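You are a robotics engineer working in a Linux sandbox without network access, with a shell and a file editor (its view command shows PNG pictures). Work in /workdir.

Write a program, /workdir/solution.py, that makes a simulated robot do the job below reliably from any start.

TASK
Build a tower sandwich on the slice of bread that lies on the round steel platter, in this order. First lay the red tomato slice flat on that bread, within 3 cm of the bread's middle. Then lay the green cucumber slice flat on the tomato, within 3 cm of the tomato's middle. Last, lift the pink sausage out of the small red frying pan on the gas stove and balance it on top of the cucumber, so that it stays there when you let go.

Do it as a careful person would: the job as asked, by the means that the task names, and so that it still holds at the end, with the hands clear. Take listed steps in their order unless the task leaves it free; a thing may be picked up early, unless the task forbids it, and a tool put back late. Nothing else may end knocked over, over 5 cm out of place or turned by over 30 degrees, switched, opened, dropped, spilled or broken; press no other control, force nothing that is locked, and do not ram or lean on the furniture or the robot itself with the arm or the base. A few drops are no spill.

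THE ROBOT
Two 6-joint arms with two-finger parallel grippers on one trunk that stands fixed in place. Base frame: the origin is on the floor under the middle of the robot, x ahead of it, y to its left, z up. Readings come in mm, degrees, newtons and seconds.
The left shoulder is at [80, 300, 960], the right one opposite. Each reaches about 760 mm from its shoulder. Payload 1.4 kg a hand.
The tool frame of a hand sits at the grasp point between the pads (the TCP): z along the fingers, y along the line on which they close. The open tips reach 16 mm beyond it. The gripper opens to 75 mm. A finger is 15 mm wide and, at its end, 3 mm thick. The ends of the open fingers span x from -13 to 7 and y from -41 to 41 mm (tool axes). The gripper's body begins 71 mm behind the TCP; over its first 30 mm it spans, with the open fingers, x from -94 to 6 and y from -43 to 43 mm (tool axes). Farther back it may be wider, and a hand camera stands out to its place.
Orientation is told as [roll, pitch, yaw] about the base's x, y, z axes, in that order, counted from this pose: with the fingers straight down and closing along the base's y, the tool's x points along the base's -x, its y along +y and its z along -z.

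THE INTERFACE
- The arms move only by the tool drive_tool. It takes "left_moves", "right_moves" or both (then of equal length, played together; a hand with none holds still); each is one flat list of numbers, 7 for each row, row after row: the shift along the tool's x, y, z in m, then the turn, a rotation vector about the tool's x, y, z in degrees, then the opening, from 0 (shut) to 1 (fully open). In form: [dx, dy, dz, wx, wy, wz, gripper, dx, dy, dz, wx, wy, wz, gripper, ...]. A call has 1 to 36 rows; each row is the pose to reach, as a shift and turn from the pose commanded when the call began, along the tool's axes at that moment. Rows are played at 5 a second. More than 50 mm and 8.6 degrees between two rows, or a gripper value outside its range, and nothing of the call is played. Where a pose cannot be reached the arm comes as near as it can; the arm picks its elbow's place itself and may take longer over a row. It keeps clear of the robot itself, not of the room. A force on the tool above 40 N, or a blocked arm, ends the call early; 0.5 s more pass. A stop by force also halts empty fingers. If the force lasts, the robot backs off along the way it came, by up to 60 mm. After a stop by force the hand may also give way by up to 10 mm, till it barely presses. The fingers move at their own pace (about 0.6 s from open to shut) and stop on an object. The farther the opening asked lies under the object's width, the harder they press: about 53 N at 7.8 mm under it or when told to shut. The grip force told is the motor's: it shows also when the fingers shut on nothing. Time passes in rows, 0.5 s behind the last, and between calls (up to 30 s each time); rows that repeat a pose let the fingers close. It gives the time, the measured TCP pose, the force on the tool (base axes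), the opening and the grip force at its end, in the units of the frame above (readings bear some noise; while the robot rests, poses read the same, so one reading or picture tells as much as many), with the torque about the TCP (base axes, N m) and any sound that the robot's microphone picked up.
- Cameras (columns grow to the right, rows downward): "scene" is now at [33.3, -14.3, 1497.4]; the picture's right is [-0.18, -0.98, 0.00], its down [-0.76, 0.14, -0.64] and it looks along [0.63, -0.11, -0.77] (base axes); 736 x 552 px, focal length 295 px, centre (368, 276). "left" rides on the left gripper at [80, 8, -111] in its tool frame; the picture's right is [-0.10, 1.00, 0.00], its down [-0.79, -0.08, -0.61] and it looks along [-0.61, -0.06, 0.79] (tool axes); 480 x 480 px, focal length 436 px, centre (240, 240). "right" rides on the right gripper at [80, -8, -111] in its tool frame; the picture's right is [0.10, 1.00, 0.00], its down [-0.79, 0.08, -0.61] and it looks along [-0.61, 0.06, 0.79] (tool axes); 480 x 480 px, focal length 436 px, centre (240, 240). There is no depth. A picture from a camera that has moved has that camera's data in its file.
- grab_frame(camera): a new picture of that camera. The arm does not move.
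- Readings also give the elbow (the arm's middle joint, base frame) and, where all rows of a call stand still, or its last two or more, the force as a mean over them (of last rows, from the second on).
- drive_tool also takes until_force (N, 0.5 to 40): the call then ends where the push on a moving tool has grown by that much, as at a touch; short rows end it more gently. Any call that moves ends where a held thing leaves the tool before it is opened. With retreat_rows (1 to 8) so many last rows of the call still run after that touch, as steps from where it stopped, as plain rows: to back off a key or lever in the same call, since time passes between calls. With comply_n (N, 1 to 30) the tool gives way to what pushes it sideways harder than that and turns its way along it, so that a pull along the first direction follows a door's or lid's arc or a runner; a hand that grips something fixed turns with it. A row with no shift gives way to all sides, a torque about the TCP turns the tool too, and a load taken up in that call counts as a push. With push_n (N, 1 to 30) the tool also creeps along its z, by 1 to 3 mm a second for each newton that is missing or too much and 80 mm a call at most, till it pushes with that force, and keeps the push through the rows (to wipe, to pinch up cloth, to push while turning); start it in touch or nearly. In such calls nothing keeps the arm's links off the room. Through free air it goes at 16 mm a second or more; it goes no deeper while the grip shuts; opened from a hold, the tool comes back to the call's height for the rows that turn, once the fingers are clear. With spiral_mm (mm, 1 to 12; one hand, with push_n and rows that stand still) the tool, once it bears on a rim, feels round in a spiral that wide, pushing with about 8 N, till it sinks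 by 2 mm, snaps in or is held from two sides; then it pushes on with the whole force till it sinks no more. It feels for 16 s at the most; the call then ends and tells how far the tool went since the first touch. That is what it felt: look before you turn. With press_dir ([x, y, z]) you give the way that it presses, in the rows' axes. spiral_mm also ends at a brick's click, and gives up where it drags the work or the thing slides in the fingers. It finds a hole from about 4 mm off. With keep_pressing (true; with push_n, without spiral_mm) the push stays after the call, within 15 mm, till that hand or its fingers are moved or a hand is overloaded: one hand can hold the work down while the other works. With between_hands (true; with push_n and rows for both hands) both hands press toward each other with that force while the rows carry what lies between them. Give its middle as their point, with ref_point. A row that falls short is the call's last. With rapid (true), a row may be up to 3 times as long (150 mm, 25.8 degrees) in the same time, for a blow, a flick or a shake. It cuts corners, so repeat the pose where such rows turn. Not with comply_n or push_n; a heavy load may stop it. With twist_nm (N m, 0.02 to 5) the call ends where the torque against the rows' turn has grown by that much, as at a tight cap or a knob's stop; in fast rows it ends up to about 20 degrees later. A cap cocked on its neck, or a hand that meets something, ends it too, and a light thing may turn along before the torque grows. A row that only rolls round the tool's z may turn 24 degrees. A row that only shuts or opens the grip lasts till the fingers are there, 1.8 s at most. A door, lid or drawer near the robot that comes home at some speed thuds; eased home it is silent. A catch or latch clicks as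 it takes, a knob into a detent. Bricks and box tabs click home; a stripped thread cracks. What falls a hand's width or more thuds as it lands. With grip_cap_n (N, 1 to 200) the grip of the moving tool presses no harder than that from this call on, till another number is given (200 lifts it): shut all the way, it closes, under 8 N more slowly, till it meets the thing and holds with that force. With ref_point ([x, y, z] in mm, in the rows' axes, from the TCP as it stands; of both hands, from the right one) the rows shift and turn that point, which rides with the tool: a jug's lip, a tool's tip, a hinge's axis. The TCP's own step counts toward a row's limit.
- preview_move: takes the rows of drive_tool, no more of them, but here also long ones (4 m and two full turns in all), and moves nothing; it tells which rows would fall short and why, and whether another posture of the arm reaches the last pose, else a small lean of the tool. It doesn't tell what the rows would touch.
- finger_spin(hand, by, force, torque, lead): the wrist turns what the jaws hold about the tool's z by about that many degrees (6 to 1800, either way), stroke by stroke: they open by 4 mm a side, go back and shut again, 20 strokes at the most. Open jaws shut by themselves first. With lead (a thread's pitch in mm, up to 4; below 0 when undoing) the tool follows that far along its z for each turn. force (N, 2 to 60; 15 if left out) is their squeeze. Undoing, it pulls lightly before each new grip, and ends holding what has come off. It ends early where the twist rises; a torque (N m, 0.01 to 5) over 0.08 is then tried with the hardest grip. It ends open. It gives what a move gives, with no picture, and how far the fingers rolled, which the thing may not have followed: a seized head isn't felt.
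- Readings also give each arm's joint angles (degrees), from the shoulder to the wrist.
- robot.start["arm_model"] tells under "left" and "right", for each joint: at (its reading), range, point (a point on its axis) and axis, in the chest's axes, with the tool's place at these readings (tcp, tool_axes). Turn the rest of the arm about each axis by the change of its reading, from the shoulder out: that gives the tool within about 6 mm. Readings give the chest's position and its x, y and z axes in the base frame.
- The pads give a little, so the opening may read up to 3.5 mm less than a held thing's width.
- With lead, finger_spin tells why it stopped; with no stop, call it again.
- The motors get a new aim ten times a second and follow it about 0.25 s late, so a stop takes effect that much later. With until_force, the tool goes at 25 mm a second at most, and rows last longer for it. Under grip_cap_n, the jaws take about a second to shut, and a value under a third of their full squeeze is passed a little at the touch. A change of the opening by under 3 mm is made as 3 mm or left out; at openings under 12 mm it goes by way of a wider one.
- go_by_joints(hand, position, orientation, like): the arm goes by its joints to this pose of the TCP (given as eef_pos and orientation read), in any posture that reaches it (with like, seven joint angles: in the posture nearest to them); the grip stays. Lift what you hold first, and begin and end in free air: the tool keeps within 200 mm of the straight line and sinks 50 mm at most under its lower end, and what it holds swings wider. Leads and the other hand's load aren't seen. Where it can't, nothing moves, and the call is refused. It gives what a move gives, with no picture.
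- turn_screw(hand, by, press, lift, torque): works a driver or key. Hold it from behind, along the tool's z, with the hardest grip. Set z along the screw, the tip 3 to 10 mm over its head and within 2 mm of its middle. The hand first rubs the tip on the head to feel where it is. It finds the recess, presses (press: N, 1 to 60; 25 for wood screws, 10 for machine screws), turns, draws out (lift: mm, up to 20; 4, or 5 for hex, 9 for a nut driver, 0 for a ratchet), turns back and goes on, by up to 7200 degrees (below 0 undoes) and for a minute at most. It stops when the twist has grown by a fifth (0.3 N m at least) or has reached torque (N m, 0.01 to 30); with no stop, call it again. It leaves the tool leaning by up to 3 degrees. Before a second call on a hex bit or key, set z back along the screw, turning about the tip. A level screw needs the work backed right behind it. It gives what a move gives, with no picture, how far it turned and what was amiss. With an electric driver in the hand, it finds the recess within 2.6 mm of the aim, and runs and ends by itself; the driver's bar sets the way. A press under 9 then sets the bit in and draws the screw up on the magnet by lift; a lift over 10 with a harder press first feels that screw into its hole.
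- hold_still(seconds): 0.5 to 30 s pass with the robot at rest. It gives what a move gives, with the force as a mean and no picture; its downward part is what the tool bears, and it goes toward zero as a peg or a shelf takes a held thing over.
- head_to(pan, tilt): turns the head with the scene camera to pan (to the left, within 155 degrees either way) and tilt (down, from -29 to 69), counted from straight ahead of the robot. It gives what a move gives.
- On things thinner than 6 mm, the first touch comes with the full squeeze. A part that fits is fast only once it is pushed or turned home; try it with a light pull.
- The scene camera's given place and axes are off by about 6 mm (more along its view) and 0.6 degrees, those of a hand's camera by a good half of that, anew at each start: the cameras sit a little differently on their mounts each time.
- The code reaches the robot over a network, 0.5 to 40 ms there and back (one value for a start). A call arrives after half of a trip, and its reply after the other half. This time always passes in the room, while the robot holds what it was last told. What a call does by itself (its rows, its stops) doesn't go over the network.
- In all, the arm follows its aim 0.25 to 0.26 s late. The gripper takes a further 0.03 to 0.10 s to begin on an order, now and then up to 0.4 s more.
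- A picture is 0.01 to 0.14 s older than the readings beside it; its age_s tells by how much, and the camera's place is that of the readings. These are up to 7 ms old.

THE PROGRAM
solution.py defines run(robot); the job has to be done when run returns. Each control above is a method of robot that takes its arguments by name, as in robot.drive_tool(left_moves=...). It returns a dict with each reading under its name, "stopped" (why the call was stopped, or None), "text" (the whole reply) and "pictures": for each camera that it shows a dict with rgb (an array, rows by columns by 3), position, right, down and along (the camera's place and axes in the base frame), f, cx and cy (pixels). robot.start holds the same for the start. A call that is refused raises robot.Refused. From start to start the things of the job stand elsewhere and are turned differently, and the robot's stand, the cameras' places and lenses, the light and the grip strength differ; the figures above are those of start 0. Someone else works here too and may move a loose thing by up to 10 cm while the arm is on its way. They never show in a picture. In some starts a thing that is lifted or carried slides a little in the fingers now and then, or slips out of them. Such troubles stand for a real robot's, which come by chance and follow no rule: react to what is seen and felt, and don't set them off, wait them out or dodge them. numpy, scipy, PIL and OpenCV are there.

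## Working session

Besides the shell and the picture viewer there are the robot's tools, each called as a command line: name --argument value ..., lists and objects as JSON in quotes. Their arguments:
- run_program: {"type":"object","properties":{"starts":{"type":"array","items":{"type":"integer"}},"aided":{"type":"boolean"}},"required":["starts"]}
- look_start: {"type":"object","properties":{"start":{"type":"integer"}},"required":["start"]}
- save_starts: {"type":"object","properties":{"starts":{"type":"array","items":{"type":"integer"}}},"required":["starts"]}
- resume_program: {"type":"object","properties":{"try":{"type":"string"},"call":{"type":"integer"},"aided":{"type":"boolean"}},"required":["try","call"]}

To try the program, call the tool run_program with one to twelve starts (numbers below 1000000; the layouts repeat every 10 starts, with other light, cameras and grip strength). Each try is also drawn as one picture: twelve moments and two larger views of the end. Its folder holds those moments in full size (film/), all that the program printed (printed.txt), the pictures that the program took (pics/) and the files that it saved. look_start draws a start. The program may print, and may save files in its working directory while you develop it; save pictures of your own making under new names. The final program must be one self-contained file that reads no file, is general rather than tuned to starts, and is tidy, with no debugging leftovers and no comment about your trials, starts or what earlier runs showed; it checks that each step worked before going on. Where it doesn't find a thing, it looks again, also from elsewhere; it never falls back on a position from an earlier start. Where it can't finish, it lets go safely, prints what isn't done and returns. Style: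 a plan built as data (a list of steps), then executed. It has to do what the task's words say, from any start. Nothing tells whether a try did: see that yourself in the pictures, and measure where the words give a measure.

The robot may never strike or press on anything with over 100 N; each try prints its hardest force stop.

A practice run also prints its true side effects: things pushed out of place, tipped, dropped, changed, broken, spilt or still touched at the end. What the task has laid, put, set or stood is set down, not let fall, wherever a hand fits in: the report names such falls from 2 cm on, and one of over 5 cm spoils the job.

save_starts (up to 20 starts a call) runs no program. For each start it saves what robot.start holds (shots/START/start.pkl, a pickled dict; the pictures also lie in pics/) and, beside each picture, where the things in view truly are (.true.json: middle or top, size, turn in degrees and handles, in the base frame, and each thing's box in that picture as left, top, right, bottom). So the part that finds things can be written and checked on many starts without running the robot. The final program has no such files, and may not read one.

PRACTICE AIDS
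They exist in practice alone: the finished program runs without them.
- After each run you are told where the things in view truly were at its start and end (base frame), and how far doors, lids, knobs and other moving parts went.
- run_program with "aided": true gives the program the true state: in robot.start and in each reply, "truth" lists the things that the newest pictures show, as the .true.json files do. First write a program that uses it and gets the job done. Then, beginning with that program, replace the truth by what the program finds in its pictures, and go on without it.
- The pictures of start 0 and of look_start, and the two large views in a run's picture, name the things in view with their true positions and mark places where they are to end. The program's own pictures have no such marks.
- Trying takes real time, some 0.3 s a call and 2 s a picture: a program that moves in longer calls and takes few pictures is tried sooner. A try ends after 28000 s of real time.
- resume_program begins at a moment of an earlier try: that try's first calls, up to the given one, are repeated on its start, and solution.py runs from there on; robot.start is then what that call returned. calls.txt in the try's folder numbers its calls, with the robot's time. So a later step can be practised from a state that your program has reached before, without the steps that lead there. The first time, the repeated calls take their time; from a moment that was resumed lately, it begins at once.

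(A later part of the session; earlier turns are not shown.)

run_program --starts '[200,201,202,203,204,205,206,207,208,209]'

```text
start 200: the program ran to its end; ended at 275 s after 198 calls; force stops 0; side effects: none; picture: runs/027_start200/film.png
truly, at the start (base frame, mm): slice of tomato middle [410.0, -439.0, 804.0], turned 165.0 degrees; slice of bread middle [468.0, -27.0, 824.0]; slice of cucumber middle [420.0, -220.0, 817.0], turned 180.0 degrees; sausage middle [738.0, -348.0, 903.0]; jug lid middle [452.0, -680.0, 980.0], turned 180.0 degrees; steel platter middle [468.0, -25.0, 825.0], turned 180.0 degrees; chopping board middle [463.0, -88.0, 807.0], turned 180.0 degrees; drink jug middle [452.0, -680.0, 883.0], turned 180.0 degrees; drip tray middle [629.0, 46.0, 915.0], turned 180.0 degrees; left press dial middle [611.0, 150.0, 864.0], turned to 0.0 degrees (shut 0.0, open 240.0); right press dial middle [611.0, -115.0, 864.0], turned to 0.0 degrees (shut 0.0, open 240.0); stove knob middle [604.0, -575.0, 846.0], turned to 0.0 degrees (shut 0.0, open 150.0); cartridge lever middle [605.0, -507.0, 828.0], slid to 30.0 (shut 0.0, open 30.0); griddle dial middle [553.0, -795.0, 925.0], turned to 0.0 degrees (shut 0.0, open 240.0)
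truly, at the end (base frame, mm): slice of tomato middle [467.0, -27.0, 834.0], turned -153.0 degrees; slice of bread middle [468.0, -27.0, 824.0]; slice of cucumber middle [462.0, -29.0, 841.0], turned -157.0 degrees; sausage middle [463.0, -27.0, 855.0]; steel platter middle [468.0, -25.0, 825.0], turned 180.0 degrees; drip tray middle [629.0, 46.0, 915.0], turned 180.0 degrees; chopping board middle [463.0, -88.0, 807.0], turned 180.0 degrees; right press dial middle [611.0, -115.0, 864.0], turned to 0.0 degrees (shut 0.0, open 240.0); slice of bread middle [719.0, 113.0, 979.0]; slice of bread middle [719.0, 113.0, 966.0]; slice of bread middle [719.0, 114.0, 991.0]; slice of bread middle [718.0, 113.0, 1004.0]; jug lid middle [452.0, -680.0, 980.0], turned 180.0 degrees; left press lid middle [817.0, 166.0, 1051.0], turned to 17.5 degrees (shut 0.0, open 42.0); drink jug middle [452.0, -680.0, 883.0], turned 180.0 degrees
truly, parts that move: left press dial turns from 0 (shut) to 240 (open) degrees: 0 at the start, 0 to 0 on the way, 0 at the end; right press dial turns from 0 (shut) to 240 (open) degrees: 0 at the start, 0 to 0 on the way, 0 at the end; stove knob turns from 0 (shut) to 150 (open) degrees: 0 at the start, 0 to 0 on the way, 0 at the end; cartridge lever slides from 0 (shut) to 30 (open) mm: 30 at the start, 30 to 30 on the way, 30 at the end; griddle dial turns from 0 (shut) to 240 (open) degrees: 0 at the start, 0 to 0 on the way, 0 at the end; left press lid turns from 0 (shut) to 42 (open) degrees: 17.5 at the start, 17.5 to 17.5 on the way, 17.5 at the end; right press lid turns from 0 (shut) to 42 (open) degrees: 20.5 at the start, 20.5 to 20.5 on the way, 20.5 at the end; cartridge cover turns from 0 (shut) to 92 (open) degrees: -0 at the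 start, -0 to -0 on the way, -0 at the end
Trouble with the tomato slice: the tomato slice slipped out of the hand.
The tomato slice lies on the bread.
The cucumber slice lies on the tomato slice.
The sausage lies on the cucumber slice.

start 201: the program ran to its end; ended at 203 s after 160 calls; force stops 0; side effects: none; picture: runs/027_start201/film.png
truly, at the start (base frame, mm): slice of tomato middle [452.0, -552.0, 804.0], turned 112.0 degrees; slice of bread middle [468.0, -27.0, 824.0]; slice of cucumber middle [420.0, -220.0, 817.0], turned 180.0 degrees; sausage middle [738.0, -348.0, 903.0]; steel platter middle [468.0, -25.0, 825.0], turned 180.0 degrees; chopping board middle [463.0, -88.0, 807.0], turned 180.0 degrees; right press dial middle [611.0, -115.0, 864.0], turned to 0.0 degrees (shut 0.0, open 240.0); drip tray middle [629.0, 46.0, 915.0], turned 180.0 degrees; left press dial middle [611.0, 150.0, 864.0], turned to 0.0 degrees (shut 0.0, open 240.0); red frying pan middle [651.0, -320.0, 920.0], turned 174.0 degrees; stove knob middle [604.0, -575.0, 846.0], turned to 0.0 degrees (shut 0.0, open 150.0); drink jug middle [452.0, -680.0, 883.0], turned 180.0 degrees
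truly, at the end (base frame, mm): slice of tomato middle [472.0, -24.0, 834.0], turned -136.0 degrees; slice of bread middle [468.0, -27.0, 824.0]; slice of cucumber middle [472.0, -25.0, 841.0], turned -168.0 degrees; sausage middle [470.0, -21.0, 855.0]; steel platter middle [468.0, -25.0, 825.0], turned 180.0 degrees; left press dial middle [611.0, 150.0, 864.0], turned to 0.0 degrees (shut 0.0, open 240.0); drip tray middle [629.0, 46.0, 915.0], turned 180.0 degrees; chopping board middle [463.0, -88.0, 807.0], turned 180.0 degrees; slice of bread middle [719.0, 113.0, 966.0]; slice of bread middle [719.0, 113.0, 979.0]; right press dial middle [611.0, -115.0, 864.0], turned to 0.0 degrees (shut 0.0, open 240.0); slice of bread middle [719.0, 114.0, 991.0]; slice of bread middle [718.0, 113.0, 1004.0]; jug lid middle [452.0, -680.0, 980.0], turned 180.0 degrees; left press lid middle [817.0, 166.0, 1051.0], turned to 17.5 degrees (shut 0.0, open 42.0); drink jug middle [452.0, -680.0, 883.0], turned 180.0 degrees
truly, parts that move: right press dial turns from 0 (shut) to 240 (open) degrees: 0 at the start, 0 to 0 on the way, 0 at the end; left press dial turns from 0 (shut) to 240 (open) degrees: 0 at the start, 0 to 0 on the way, 0 at the end; stove knob turns from 0 (shut) to 150 (open) degrees: 0 at the start, 0 to 0 on the way, 0 at the end; left press lid turns from 0 (shut) to 42 (open) degrees: 17.5 at the start, 17.5 to 17.5 on the way, 17.5 at the end; cartridge lever slides from 0 (shut) to 30 (open) mm: 30 at the start, 30 to 30 on the way, 30 at the end; griddle dial turns from 0 (shut) to 240 (open) degrees: 0 at the start, 0 to 0 on the way, 0 at the end; cartridge cover turns from 0 (shut) to 92 (open) degrees: -0 at the start, -0 to -0 on the way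, -0 at the end; right press lid turns from 0 (shut) to 42 (open) degrees: 20.5 at the start, 20.5 to 20.5 on the way, 20.5 at the end
The tomato slice lies on the bread.
The cucumber slice lies on the tomato slice.
The sausage lies on the cucumber slice.

start 202: the program ran to its end; ended at 190 s after 150 calls; force stops 0; side effects: none; picture: runs/027_start202/film.png
truly, at the start (base frame, mm): slice of tomato middle [363.0, -488.0, 804.0], turned 42.0 degrees; slice of bread middle [368.0, -27.0, 824.0]; slice of cucumber middle [320.0, -220.0, 817.0], turned 180.0 degrees; sausage middle [638.0, -348.0, 903.0]; steel platter middle [368.0, -25.0, 825.0], turned 180.0 degrees; chopping board middle [363.0, -88.0, 807.0], turned 180.0 degrees; drip tray middle [529.0, 46.0, 915.0], turned 180.0 degrees; right press dial middle [511.0, -115.0, 864.0], turned to 0.0 degrees (shut 0.0, open 240.0); left press dial middle [511.0, 150.0, 864.0], turned to 0.0 degrees (shut 0.0, open 240.0); red frying pan middle [551.0, -320.0, 920.0], turned 174.0 degrees; cartridge lever middle [505.0, -507.0, 828.0], slid to 30.0 (shut 0.0, open 30.0); gas stove middle [651.0, -429.0, 844.0], turned 180.0 degrees; stove knob middle [504.0, -575.0, 846.0], turned to 0.0 degrees (shut 0.0, open 150.0); right press lid middle [720.0, -78.0, 1058.0], turned to 20.5 degrees (shut 0.0, open 42.0)
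truly, at the end (base frame, mm): slice of tomato middle [370.0, -24.0, 834.0], turned 86.0 degrees; slice of bread middle [368.0, -27.0, 824.0]; slice of cucumber middle [373.0, -20.0, 841.0], turned -154.0 degrees; sausage middle [366.0, -22.0, 855.0]; steel platter middle [368.0, -25.0, 825.0], turned 180.0 degrees; left press dial middle [511.0, 150.0, 864.0], turned to 0.0 degrees (shut 0.0, open 240.0); drip tray middle [529.0, 46.0, 915.0], turned 180.0 degrees; chopping board middle [363.0, -88.0, 807.0], turned 180.0 degrees; right press dial middle [511.0, -115.0, 864.0], turned to 0.0 degrees (shut 0.0, open 240.0); jug lid middle [352.0, -680.0, 980.0], turned 180.0 degrees; slice of bread middle [619.0, 113.0, 966.0]; slice of bread middle [619.0, 113.0, 979.0]; slice of bread middle [619.0, 114.0, 991.0]; slice of bread middle [618.0, 113.0, 1004.0]; drink jug middle [352.0, -680.0, 883.0], turned 180.0 degrees; left press lid middle [717.0, 166.0, 1051.0], turned to 17.5 degrees (shut 0.0, open 42.0)
truly, parts that move: right press dial turns from 0 (shut) to 240 (open) degrees: 0 at the start, 0 to 0 on the way, 0 at the end; left press dial turns from 0 (shut) to 240 (open) degrees: 0 at the start, 0 to 0 on the way, 0 at the end; cartridge lever slides from 0 (shut) to 30 (open) mm: 30 at the start, 30 to 30 on the way, 30 at the end; stove knob turns from 0 (shut) to 150 (open) degrees: 0 at the start, 0 to 0 on the way, 0 at the end; right press lid turns from 0 (shut) to 42 (open) degrees: 20.5 at the start, 20.5 to 20.5 on the way, 20.5 at the end; right counter drawer slides from 0 (shut) to 380 (open) mm: 0 at the start, 0 to 0 on the way, 0 at the end; left press lid turns from 0 (shut) to 42 (open) degrees: 17.5 at the start, 17.5 to 17.5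 on the way, 17.5 at the end; cartridge cover turns from 0 (shut) to 92 (open) degrees: -0 at the start, -0 to -0 on the way, -0 at the end
The tomato slice lies on the bread.
The cucumber slice lies on the tomato slice.
The sausage lies on the cucumber slice.

start 203: the program ran to its end; ended at 194 s after 152 calls; force stops 0; side effects: none; picture: runs/027_start203/film.png
truly, at the start (base frame, mm): slice of tomato middle [360.0, -377.0, 804.0], turned 162.0 degrees; slice of bread middle [368.0, -27.0, 824.0]; slice of cucumber middle [320.0, -220.0, 817.0], turned 180.0 degrees; sausage middle [638.0, -348.0, 903.0]; steel platter middle [368.0, -25.0, 825.0], turned 180.0 degrees; chopping board middle [363.0, -88.0, 807.0], turned 180.0 degrees; drip tray middle [529.0, 46.0, 915.0], turned 180.0 degrees; right press dial middle [511.0, -115.0, 864.0], turned to 0.0 degrees (shut 0.0, open 240.0); left press dial middle [511.0, 150.0, 864.0], turned to 0.0 degrees (shut 0.0, open 240.0); red frying pan middle [551.0, -320.0, 920.0], turned 174.0 degrees; cartridge lever middle [505.0, -507.0, 828.0], slid to 30.0 (shut 0.0, open 30.0); gas stove middle [651.0, -429.0, 844.0], turned 180.0 degrees; stove knob middle [504.0, -575.0, 846.0], turned to 0.0 degrees (shut 0.0, open 150.0); right press lid middle [720.0, -78.0, 1058.0], turned to 20.5 degrees (shut 0.0, open 42.0)
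truly, at the end (base frame, mm): slice of tomato middle [371.0, -26.0, 834.0], turned -143.0 degrees; slice of bread middle [368.0, -27.0, 824.0]; slice of cucumber middle [371.0, -27.0, 841.0], turned -155.0 degrees; sausage middle [374.0, -30.0, 854.0]; steel platter middle [368.0, -25.0, 825.0], turned 180.0 degrees; left press dial middle [511.0, 150.0, 864.0], turned to 0.0 degrees (shut 0.0, open 240.0); drip tray middle [529.0, 46.0, 915.0], turned 180.0 degrees; chopping board middle [363.0, -88.0, 807.0], turned 180.0 degrees; slice of bread middle [619.0, 113.0, 966.0]; slice of bread middle [619.0, 113.0, 979.0]; right press dial middle [511.0, -115.0, 864.0], turned to 0.0 degrees (shut 0.0, open 240.0); jug lid middle [352.0, -680.0, 980.0], turned 180.0 degrees; slice of bread middle [619.0, 114.0, 991.0]; slice of bread middle [618.0, 113.0, 1004.0]; drink jug middle [352.0, -680.0, 883.0], turned 180.0 degrees; left press lid middle [717.0, 166.0, 1051.0], turned to 17.5 degrees (shut 0.0, open 42.0)
truly, parts that move: right press dial turns from 0 (shut) to 240 (open) degrees: 0 at the start, 0 to 0 on the way, 0 at the end; left press dial turns from 0 (shut) to 240 (open) degrees: 0 at the start, 0 to 0 on the way, 0 at the end; cartridge lever slides from 0 (shut) to 30 (open) mm: 30 at the start, 30 to 30 on the way, 30 at the end; stove knob turns from 0 (shut) to 150 (open) degrees: 0 at the start, 0 to 0 on the way, 0 at the end; right press lid turns from 0 (shut) to 42 (open) degrees: 20.5 at the start, 20.5 to 20.5 on the way, 20.5 at the end; right counter drawer slides from 0 (shut) to 380 (open) mm: 0 at the start, 0 to 0 on the way, 0 at the end; left press lid turns from 0 (shut) to 42 (open) degrees: 17.5 at the start, 17.5 to 17.5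 on the way, 17.5 at the end; cartridge cover turns from 0 (shut) to 92 (open) degrees: -0 at the start, -0 to -0 on the way, -0 at the end
The tomato slice lies on the bread.
The cucumber slice lies on the tomato slice.
The sausage lies on the cucumber slice.

start 204: the program ran to its end; ended at 201 s after 156 calls; force stops 0; side effects: none; picture: runs/027_start204/film.png
truly, at the start (base frame, mm): slice of tomato middle [491.0, -456.0, 804.0], turned -46.0 degrees; slice of bread middle [468.0, 23.0, 824.0]; slice of cucumber middle [420.0, -170.0, 817.0], turned 180.0 degrees; steel platter middle [468.0, 25.0, 825.0], turned 180.0 degrees; chopping board middle [463.0, -38.0, 807.0], turned 180.0 degrees; right press dial middle [611.0, -65.0, 864.0], turned to 0.0 degrees (shut 0.0, open 240.0); drip tray middle [629.0, 96.0, 915.0], turned 180.0 degrees; red frying pan middle [651.0, -270.0, 920.0], turned 174.0 degrees
truly, at the end (base frame, mm): slice of tomato middle [467.0, 26.0, 834.0], turned 13.0 degrees; slice of bread middle [468.0, 23.0, 824.0]; slice of cucumber middle [462.0, 24.0, 841.0], turned -162.0 degrees; sausage middle [462.0, 21.0, 855.0]; steel platter middle [468.0, 25.0, 825.0], turned 180.0 degrees; left press dial middle [611.0, 200.0, 864.0], turned to 0.0 degrees (shut 0.0, open 240.0); drip tray middle [629.0, 96.0, 915.0], turned 180.0 degrees; chopping board middle [463.0, -38.0, 807.0], turned 180.0 degrees; slice of bread middle [719.0, 163.0, 979.0]; slice of bread middle [720.0, 163.0, 966.0]; slice of bread middle [719.0, 164.0, 991.0]; slice of bread middle [718.0, 163.0, 1004.0]; right press dial middle [611.0, -65.0, 864.0], turned to 0.0 degrees (shut 0.0, open 240.0); jug lid middle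 [452.0, -630.0, 980.0], turned 180.0 degrees; drink jug middle [452.0, -630.0, 883.0], turned 180.0 degrees; left press lid middle [817.0, 216.0, 1051.0], turned to 17.5 degrees (shut 0.0, open 42.0)
truly, parts that move: right press dial turns from 0 (shut) to 240 (open) degrees: 0 at the start, 0 to 0 on the way, 0 at the end; left press dial turns from 0 (shut) to 240 (open) degrees: 0 at the start, 0 to 0 on the way, 0 at the end; left press lid turns from 0 (shut) to 42 (open) degrees: 17.5 at the start, 17.5 to 17.5 on the way, 17.5 at the end; cartridge lever slides from 0 (shut) to 30 (open) mm: 30 at the start, 30 to 30 on the way, 30 at the end; stove knob turns from 0 (shut) to 150 (open) degrees: 0 at the start, 0 to 0 on the way, 0 at the end; cartridge cover turns from 0 (shut) to 92 (open) degrees: -0 at the start, -0 to -0 on the way, -0 at the end; griddle dial turns from 0 (shut) to 240 (open) degrees: 0 at the start, 0 to 0 on the way, 0 at the end; right press lid turns from 0 (shut) to 42 (open) degrees: 20.5 at the start, 20.5 to 20.5 on the way, 20.5 at the end
The tomato slice lies on the bread.
The cucumber slice lies on the tomato slice.
The sausage lies on the cucumber slice.

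start 205: the program ran to its end; ended at 203 s after 161 calls; force stops 0; side effects: none; picture: runs/027_start205/film.png
truly, at the start (base frame, mm): slice of tomato middle [412.0, -505.0, 804.0], turned -79.0 degrees; slice of bread middle [468.0, -27.0, 824.0]; slice of cucumber middle [420.0, -220.0, 817.0], turned 180.0 degrees; sausage middle [738.0, -348.0, 903.0]; steel platter middle [468.0, -25.0, 825.0], turned 180.0 degrees; jug lid middle [452.0, -680.0, 980.0], turned 180.0 degrees; chopping board middle [463.0, -88.0, 807.0], turned 180.0 degrees; drink jug middle [452.0, -680.0, 883.0], turned 180.0 degrees; drip tray middle [629.0, 46.0, 915.0], turned 180.0 degrees; left press dial middle [611.0, 150.0, 864.0], turned to 0.0 degrees (shut 0.0, open 240.0); right press dial middle [611.0, -115.0, 864.0], turned to 0.0 degrees (shut 0.0, open 240.0); stove knob middle [604.0, -575.0, 846.0], turned to 0.0 degrees (shut 0.0, open 150.0); cartridge lever middle [605.0, -507.0, 828.0], slid to 30.0 (shut 0.0, open 30.0)
truly, at the end (base frame, mm): slice of tomato middle [462.0, -29.0, 835.0], turned -49.0 degrees; slice of bread middle [468.0, -27.0, 824.0]; slice of cucumber middle [462.0, -32.0, 842.0], turned -157.0 degrees; sausage middle [699.0, -378.0, 904.0]; steel platter middle [468.0, -25.0, 825.0], turned 180.0 degrees; drip tray middle [629.0, 46.0, 915.0], turned 180.0 degrees; chopping board middle [463.0, -88.0, 807.0], turned 180.0 degrees; slice of bread middle [719.0, 113.0, 966.0]; slice of bread middle [719.0, 113.0, 979.0]; right press dial middle [611.0, -115.0, 864.0], turned to 0.0 degrees (shut 0.0, open 240.0); slice of bread middle [719.0, 114.0, 991.0]; slice of bread middle [718.0, 113.0, 1004.0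]; jug lid middle [452.0, -680.0, 980.0], turned 180.0 degrees; left press lid middle [817.0, 166.0, 1051.0], turned to 17.5 degrees (shut 0.0, open 42.0); drink jug middle [452.0, -680.0, 883.0], turned 180.0 degrees
truly, parts that move: left press dial turns from 0 (shut) to 240 (open) degrees: 0 at the start, 0 to 0 on the way, 0 at the end; right press dial turns from 0 (shut) to 240 (open) degrees: 0 at the start, 0 to 0 on the way, 0 at the end; stove knob turns from 0 (shut) to 150 (open) degrees: 0 at the start, 0 to 0 on the way, 0 at the end; cartridge lever slides from 0 (shut) to 30 (open) mm: 30 at the start, 30 to 30 on the way, 30 at the end; left press lid turns from 0 (shut) to 42 (open) degrees: 17.5 at the start, 17.5 to 17.5 on the way, 17.5 at the end; right press lid turns from 0 (shut) to 42 (open) degrees: 20.5 at the start, 20.5 to 20.5 on the way, 20.5 at the end
The tomato slice lies on the bread.
The cucumber slice lies on the tomato slice.
Trouble with the sausage: the hand camera has no view of the sausage.
Trouble with the sausage: the hand camera has no view of the sausage.
Trouble with the sausage: the hand camera has no view of the sausage.
Trouble with the sausage: the hand camera has no view of the sausage.
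Trouble with the sausage: the hand camera has no view of the sausage.
Trouble with the sausage: the hand camera has no view of the sausage.
Trouble with the sausage: the hand camera has no view of the sausage.
Trouble with the sausage: the hand camera has no view of the sausage.
Trouble with the sausage: the hand camera has no view of the sausage.
Trouble with the sausage: the hand camera has no view of the sausage.
Not done: the sausage does not lie on the cucumber slice.

start 206: the program ran to its end; ended at 401 s after 299 calls; force stops 0; side effects: none; picture: runs/027_start206/film.png
truly, at the start (base frame, mm): slice of tomato middle [381.0, -441.0, 804.0], turned -97.0 degrees; slice of bread middle [418.0, 23.0, 824.0]; slice of cucumber middle [370.0, -170.0, 817.0], turned 180.0 degrees; sausage middle [688.0, -298.0, 903.0]; jug lid middle [402.0, -630.0, 980.0], turned 180.0 degrees; steel platter middle [418.0, 25.0, 825.0], turned 180.0 degrees; drink jug middle [402.0, -630.0, 883.0], turned 180.0 degrees; chopping board middle [413.0, -38.0, 807.0], turned 180.0 degrees; drip tray middle [579.0, 96.0, 915.0], turned 180.0 degrees; right press dial middle [561.0, -65.0, 864.0], turned to 0.0 degrees (shut 0.0, open 240.0); left press dial middle [561.0, 200.0, 864.0], turned to 0.0 degrees (shut 0.0, open 240.0); stove knob middle [554.0, -525.0, 846.0], turned to 0.0 degrees (shut 0.0, open 150.0); griddle dial middle [503.0, -745.0, 925.0], turned to 0.0 degrees (shut 0.0, open 240.0); cartridge lever middle [555.0, -457.0, 828.0], slid to 30.0 (shut 0.0, open 30.0); steel dish middle [407.0, -805.0, 825.0], turned -160.0 degrees; milk pan middle [535.0, -710.0, 1077.0], turned -176.0 degrees
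truly, at the end (base frame, mm): slice of tomato middle [419.0, 27.0, 834.0], turned -35.0 degrees; slice of bread middle [418.0, 23.0, 824.0]; slice of cucumber middle [419.0, 27.0, 841.0], turned -166.0 degrees; sausage middle [416.0, 30.0, 855.0]; jug lid middle [402.0, -630.0, 980.0], turned 180.0 degrees; drink jug middle [402.0, -630.0, 883.0], turned 180.0 degrees
truly, parts that move: right press dial turns from 0 (shut) to 240 (open) degrees: 0 at the start, 0 to 0 on the way, 0 at the end; left press dial turns from 0 (shut) to 240 (open) degrees: 0 at the start, 0 to 0 on the way, 0 at the end; stove knob turns from 0 (shut) to 150 (open) degrees: 0 at the start, 0 to 0 on the way, 0 at the end; griddle dial turns from 0 (shut) to 240 (open) degrees: 0 at the start, 0 to 0 on the way, 0 at the end; cartridge lever slides from 0 (shut) to 30 (open) mm: 30 at the start, 30 to 30 on the way, 30 at the end; left press lid turns from 0 (shut) to 42 (open) degrees: 17.5 at the start, 17.5 to 17.5 on the way, 17.5 at the end; right press lid turns from 0 (shut) to 42 (open) degrees: 20.5 at the start, 20.5 to 20.5 on the way, 20.5 at the end; cartridge cover turns from 0 (shut) to 92 (open) degrees: -0 at the start, -0 to -0 on the way, -0 at the end
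The tomato slice lies on the bread.
The cucumber slice lies on the tomato slice.
Trouble with the sausage: the cucumber slice is not where it was seen.
Trouble with the cucumber slice: not found: cucumber slice.
Trouble with the cucumber slice: not found: cucumber slice.
Trouble with the cucumber slice: not found: cucumber slice.
Trouble with the cucumber slice: not found: cucumber slice.
Trouble with the cucumber slice: not found: cucumber slice.
Trouble with the cucumber slice: not found: cucumber slice.
Trouble with the cucumber slice: not found: cucumber slice.
Trouble with the cucumber slice: not found: cucumber slice.
Trouble with the cucumber slice: not found: cucumber slice.
Not done: the cucumber slice does not lie on the tomato slice.
Not done: the sausage does not lie on the cucumber slice.

start 207: the program ran to its end; ended at 89 s after 64 calls; force stops 0; side effects: none; picture: runs/027_start207/film.png
truly, at the start (base frame, mm): slice of tomato middle [473.0, -439.0, 804.0], turned 19.0 degrees; slice of bread middle [418.0, 23.0, 824.0]; slice of cucumber middle [370.0, -170.0, 817.0], turned 180.0 degrees; steel platter middle [418.0, 25.0, 825.0], turned 180.0 degrees; chopping board middle [413.0, -38.0, 807.0], turned 180.0 degrees; right press dial middle [561.0, -65.0, 864.0], turned to 0.0 degrees (shut 0.0, open 240.0); drip tray middle [579.0, 96.0, 915.0], turned 180.0 degrees; red frying pan middle [601.0, -270.0, 920.0], turned 174.0 degrees; slice of bread middle [668.0, 163.0, 1004.0]; cartridge lever middle [555.0, -457.0, 828.0], slid to 30.0 (shut 0.0, open 30.0)
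truly, at the end (base frame, mm): slice of tomato middle [473.0, -439.0, 804.0], turned 19.0 degrees; slice of bread middle [418.0, 23.0, 824.0]; slice of cucumber middle [370.0, -170.0, 817.0], turned 180.0 degrees; sausage middle [688.0, -298.0, 903.0]; jug lid middle [402.0, -630.0, 980.0], turned 180.0 degrees; drink jug middle [402.0, -630.0, 883.0], turned 180.0 degrees
truly, parts that move: right press dial turns from 0 (shut) to 240 (open) degrees: 0 at the start, 0 to 0 on the way, 0 at the end; cartridge lever slides from 0 (shut) to 30 (open) mm: 30 at the start, 30 to 30 on the way, 30 at the end
Trouble with the tomato slice: the left hand has no view of the sandwich.
Trouble with the tomato slice: the left hand has no view of the sandwich.
Trouble with the tomato slice: the left hand has no view of the sandwich.
Trouble with the tomato slice: the left hand has no view of the sandwich.
Trouble with the tomato slice: the left hand has no view of the sandwich.
Trouble with the tomato slice: the left hand has no view of the sandwich.
Trouble with the tomato slice: the left hand has no view of the sandwich.
Trouble with the tomato slice: the left hand has no view of the sandwich.
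Trouble with the tomato slice: the left hand has no view of the sandwich.
Trouble with the tomato slice: the left hand has no view of the sandwich.
Trouble with the tomato slice: the left hand has no view of the sandwich.
Trouble with the tomato slice: the left hand has no view of the sandwich.
Not done: the tomato slice does not lie on the bread.
Not done: the cucumber slice does not lie on the tomato slice.
Not done: the sausage does not lie on the cucumber slice.

start 208: the program ran to its end; ended at 247 s after 195 calls; force stops 0; side effects: none; picture: runs/027_start208/film.png
truly, at the start (base frame, mm): slice of tomato middle [224.0, -364.0, 804.0], turned 73.0 degrees; slice of bread middle [318.0, 23.0, 824.0]; slice of cucumber middle [270.0, -170.0, 817.0], turned 180.0 degrees; sausage middle [588.0, -298.0, 903.0]; steel platter middle [318.0, 25.0, 825.0], turned 180.0 degrees; chopping board middle [313.0, -38.0, 807.0], turned 180.0 degrees; drip tray middle [479.0, 96.0, 915.0], turned 180.0 degrees; right press dial middle [461.0, -65.0, 864.0], turned to 0.0 degrees (shut 0.0, open 240.0); left press dial middle [461.0, 200.0, 864.0], turned to 0.0 degrees (shut 0.0, open 240.0); red frying pan middle [501.0, -270.0, 920.0], turned 174.0 degrees; cartridge lever middle [455.0, -457.0, 828.0], slid to 30.0 (shut 0.0, open 30.0); gas stove middle [601.0, -379.0, 844.0], turned 180.0 degrees; right press lid middle [670.0, -28.0, 1058.0], turned to 20.5 degrees (shut 0.0, open 42.0); stove knob middle [454.0, -525.0, 846.0], turned to 0.0 degrees (shut 0.0, open 150.0); left press lid middle [667.0, 216.0, 1051.0], turned to 17.5 degrees (shut 0.0, open 42.0)
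truly, at the end (base frame, mm): slice of tomato middle [318.0, 24.0, 834.0], turned 122.0 degrees; slice of bread middle [318.0, 23.0, 824.0]; slice of cucumber middle [321.0, 31.0, 841.0], turned -169.0 degrees; sausage middle [321.0, 25.0, 854.0]; steel platter middle [318.0, 25.0, 825.0], turned 180.0 degrees; left press dial middle [461.0, 200.0, 864.0], turned to 0.0 degrees (shut 0.0, open 240.0); drip tray middle [479.0, 96.0, 915.0], turned 180.0 degrees; chopping board middle [313.0, -38.0, 807.0], turned 180.0 degrees; jug lid middle [302.0, -630.0, 980.0], turned 180.0 degrees; drink jug middle [302.0, -630.0, 883.0], turned 180.0 degrees; slice of bread middle [570.0, 163.0, 966.0]; slice of bread middle [569.0, 163.0, 979.0]; right press dial middle [461.0, -65.0, 864.0], turned to 0.0 degrees (shut 0.0, open 240.0); slice of bread middle [569.0, 164.0, 991.0]; slice of bread middle [568.0, 163.0, 1004.0]; griddle dial middle [403.0, -745.0, 925.0], turned to 0.0 degrees (shut 0.0, open 240.0)
truly, parts that move: right press dial turns from 0 (shut) to 240 (open) degrees: 0 at the start, 0 to 0 on the way, 0 at the end; left press dial turns from 0 (shut) to 240 (open) degrees: 0 at the start, 0 to 0 on the way, 0 at the end; cartridge lever slides from 0 (shut) to 30 (open) mm: 30 at the start, 30 to 30 on the way, 30 at the end; right press lid turns from 0 (shut) to 42 (open) degrees: 20.5 at the start, 20.5 to 20.5 on the way, 20.5 at the end; stove knob turns from 0 (shut) to 150 (open) degrees: 0 at the start, 0 to 0 on the way, 0 at the end; left press lid turns from 0 (shut) to 42 (open) degrees: 17.5 at the start, 17.5 to 17.5 on the way, 17.5 at the end; right counter drawer slides from 0 (shut) to 380 (open) mm: 0 at the start, 0 to 0 on the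 way, 0 at the end; griddle dial turns from 0 (shut) to 240 (open) degrees: 0 at the start, 0 to 0 on the way, 0 at the end
Trouble with the tomato slice: stopped in row 1 (right hand): the held thing left the tool.
The tomato slice lies on the bread.
The cucumber slice lies on the tomato slice.
The sausage lies on the cucumber slice.

start 209: the program ran to its end; ended at 191 s after 146 calls; force stops 0; side effects: none; picture: runs/027_start209/film.png
truly, at the start (base frame, mm): slice of tomato middle [343.0, -414.0, 804.0], turned 128.0 degrees; slice of bread middle [368.0, -27.0, 824.0]; slice of cucumber middle [320.0, -220.0, 817.0], turned 180.0 degrees; sausage middle [638.0, -348.0, 903.0]; steel platter middle [368.0, -25.0, 825.0], turned 180.0 degrees; chopping board middle [363.0, -88.0, 807.0], turned 180.0 degrees; drip tray middle [529.0, 46.0, 915.0], turned 180.0 degrees; left press dial middle [511.0, 150.0, 864.0], turned to 0.0 degrees (shut 0.0, open 240.0); right press dial middle [511.0, -115.0, 864.0], turned to 0.0 degrees (shut 0.0, open 240.0); red frying pan middle [551.0, -320.0, 920.0], turned 174.0 degrees; stove knob middle [504.0, -575.0, 846.0], turned to 0.0 degrees (shut 0.0, open 150.0); gas stove middle [651.0, -429.0, 844.0], turned 180.0 degrees; drink jug middle [352.0, -680.0, 883.0], turned 180.0 degrees
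truly, at the end (base frame, mm): slice of tomato middle [369.0, -25.0, 834.0], turned -165.0 degrees; slice of bread middle [368.0, -27.0, 824.0]; slice of cucumber middle [367.0, -24.0, 841.0], turned -162.0 degrees; sausage middle [363.0, -20.0, 855.0]; steel platter middle [368.0, -25.0, 825.0], turned 180.0 degrees; left press dial middle [511.0, 150.0, 864.0], turned to 0.0 degrees (shut 0.0, open 240.0); drip tray middle [529.0, 46.0, 915.0], turned 180.0 degrees; chopping board middle [363.0, -88.0, 807.0], turned 180.0 degrees; slice of bread middle [619.0, 113.0, 966.0]; slice of bread middle [619.0, 113.0, 979.0]; slice of bread middle [619.0, 114.0, 991.0]; slice of bread middle [618.0, 113.0, 1004.0]; right press dial middle [511.0, -115.0, 864.0], turned to 0.0 degrees (shut 0.0, open 240.0); jug lid middle [352.0, -680.0, 980.0], turned 180.0 degrees; drink jug middle [352.0, -680.0, 883.0], turned 180.0 degrees; left press lid middle [717.0, 166.0, 1051.0], turned to 17.5 degrees (shut 0.0, open 42.0)
truly, parts that move: left press dial turns from 0 (shut) to 240 (open) degrees: 0 at the start, 0 to 0 on the way, 0 at the end; right press dial turns from 0 (shut) to 240 (open) degrees: 0 at the start, 0 to 0 on the way, 0 at the end; stove knob turns from 0 (shut) to 150 (open) degrees: 0 at the start, 0 to 0 on the way, 0 at the end; right counter drawer slides from 0 (shut) to 380 (open) mm: 0 at the start, 0 to 0 on the way, 0 at the end; left press lid turns from 0 (shut) to 42 (open) degrees: 17.5 at the start, 17.5 to 17.5 on the way, 17.5 at the end; cartridge lever slides from 0 (shut) to 30 (open) mm: 30 at the start, 30 to 30 on the way, 30 at the end; right press lid turns from 0 (shut) to 42 (open) degrees: 20.5 at the start, 20.5 to 20.5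 on the way, 20.5 at the end; cartridge cover turns from 0 (shut) to 92 (open) degrees: -0 at the start, -0 to -0 on the way, -0 at the end
The tomato slice lies on the bread.
The cucumber slice lies on the tomato slice.
The sausage lies on the cucumber slice.
```

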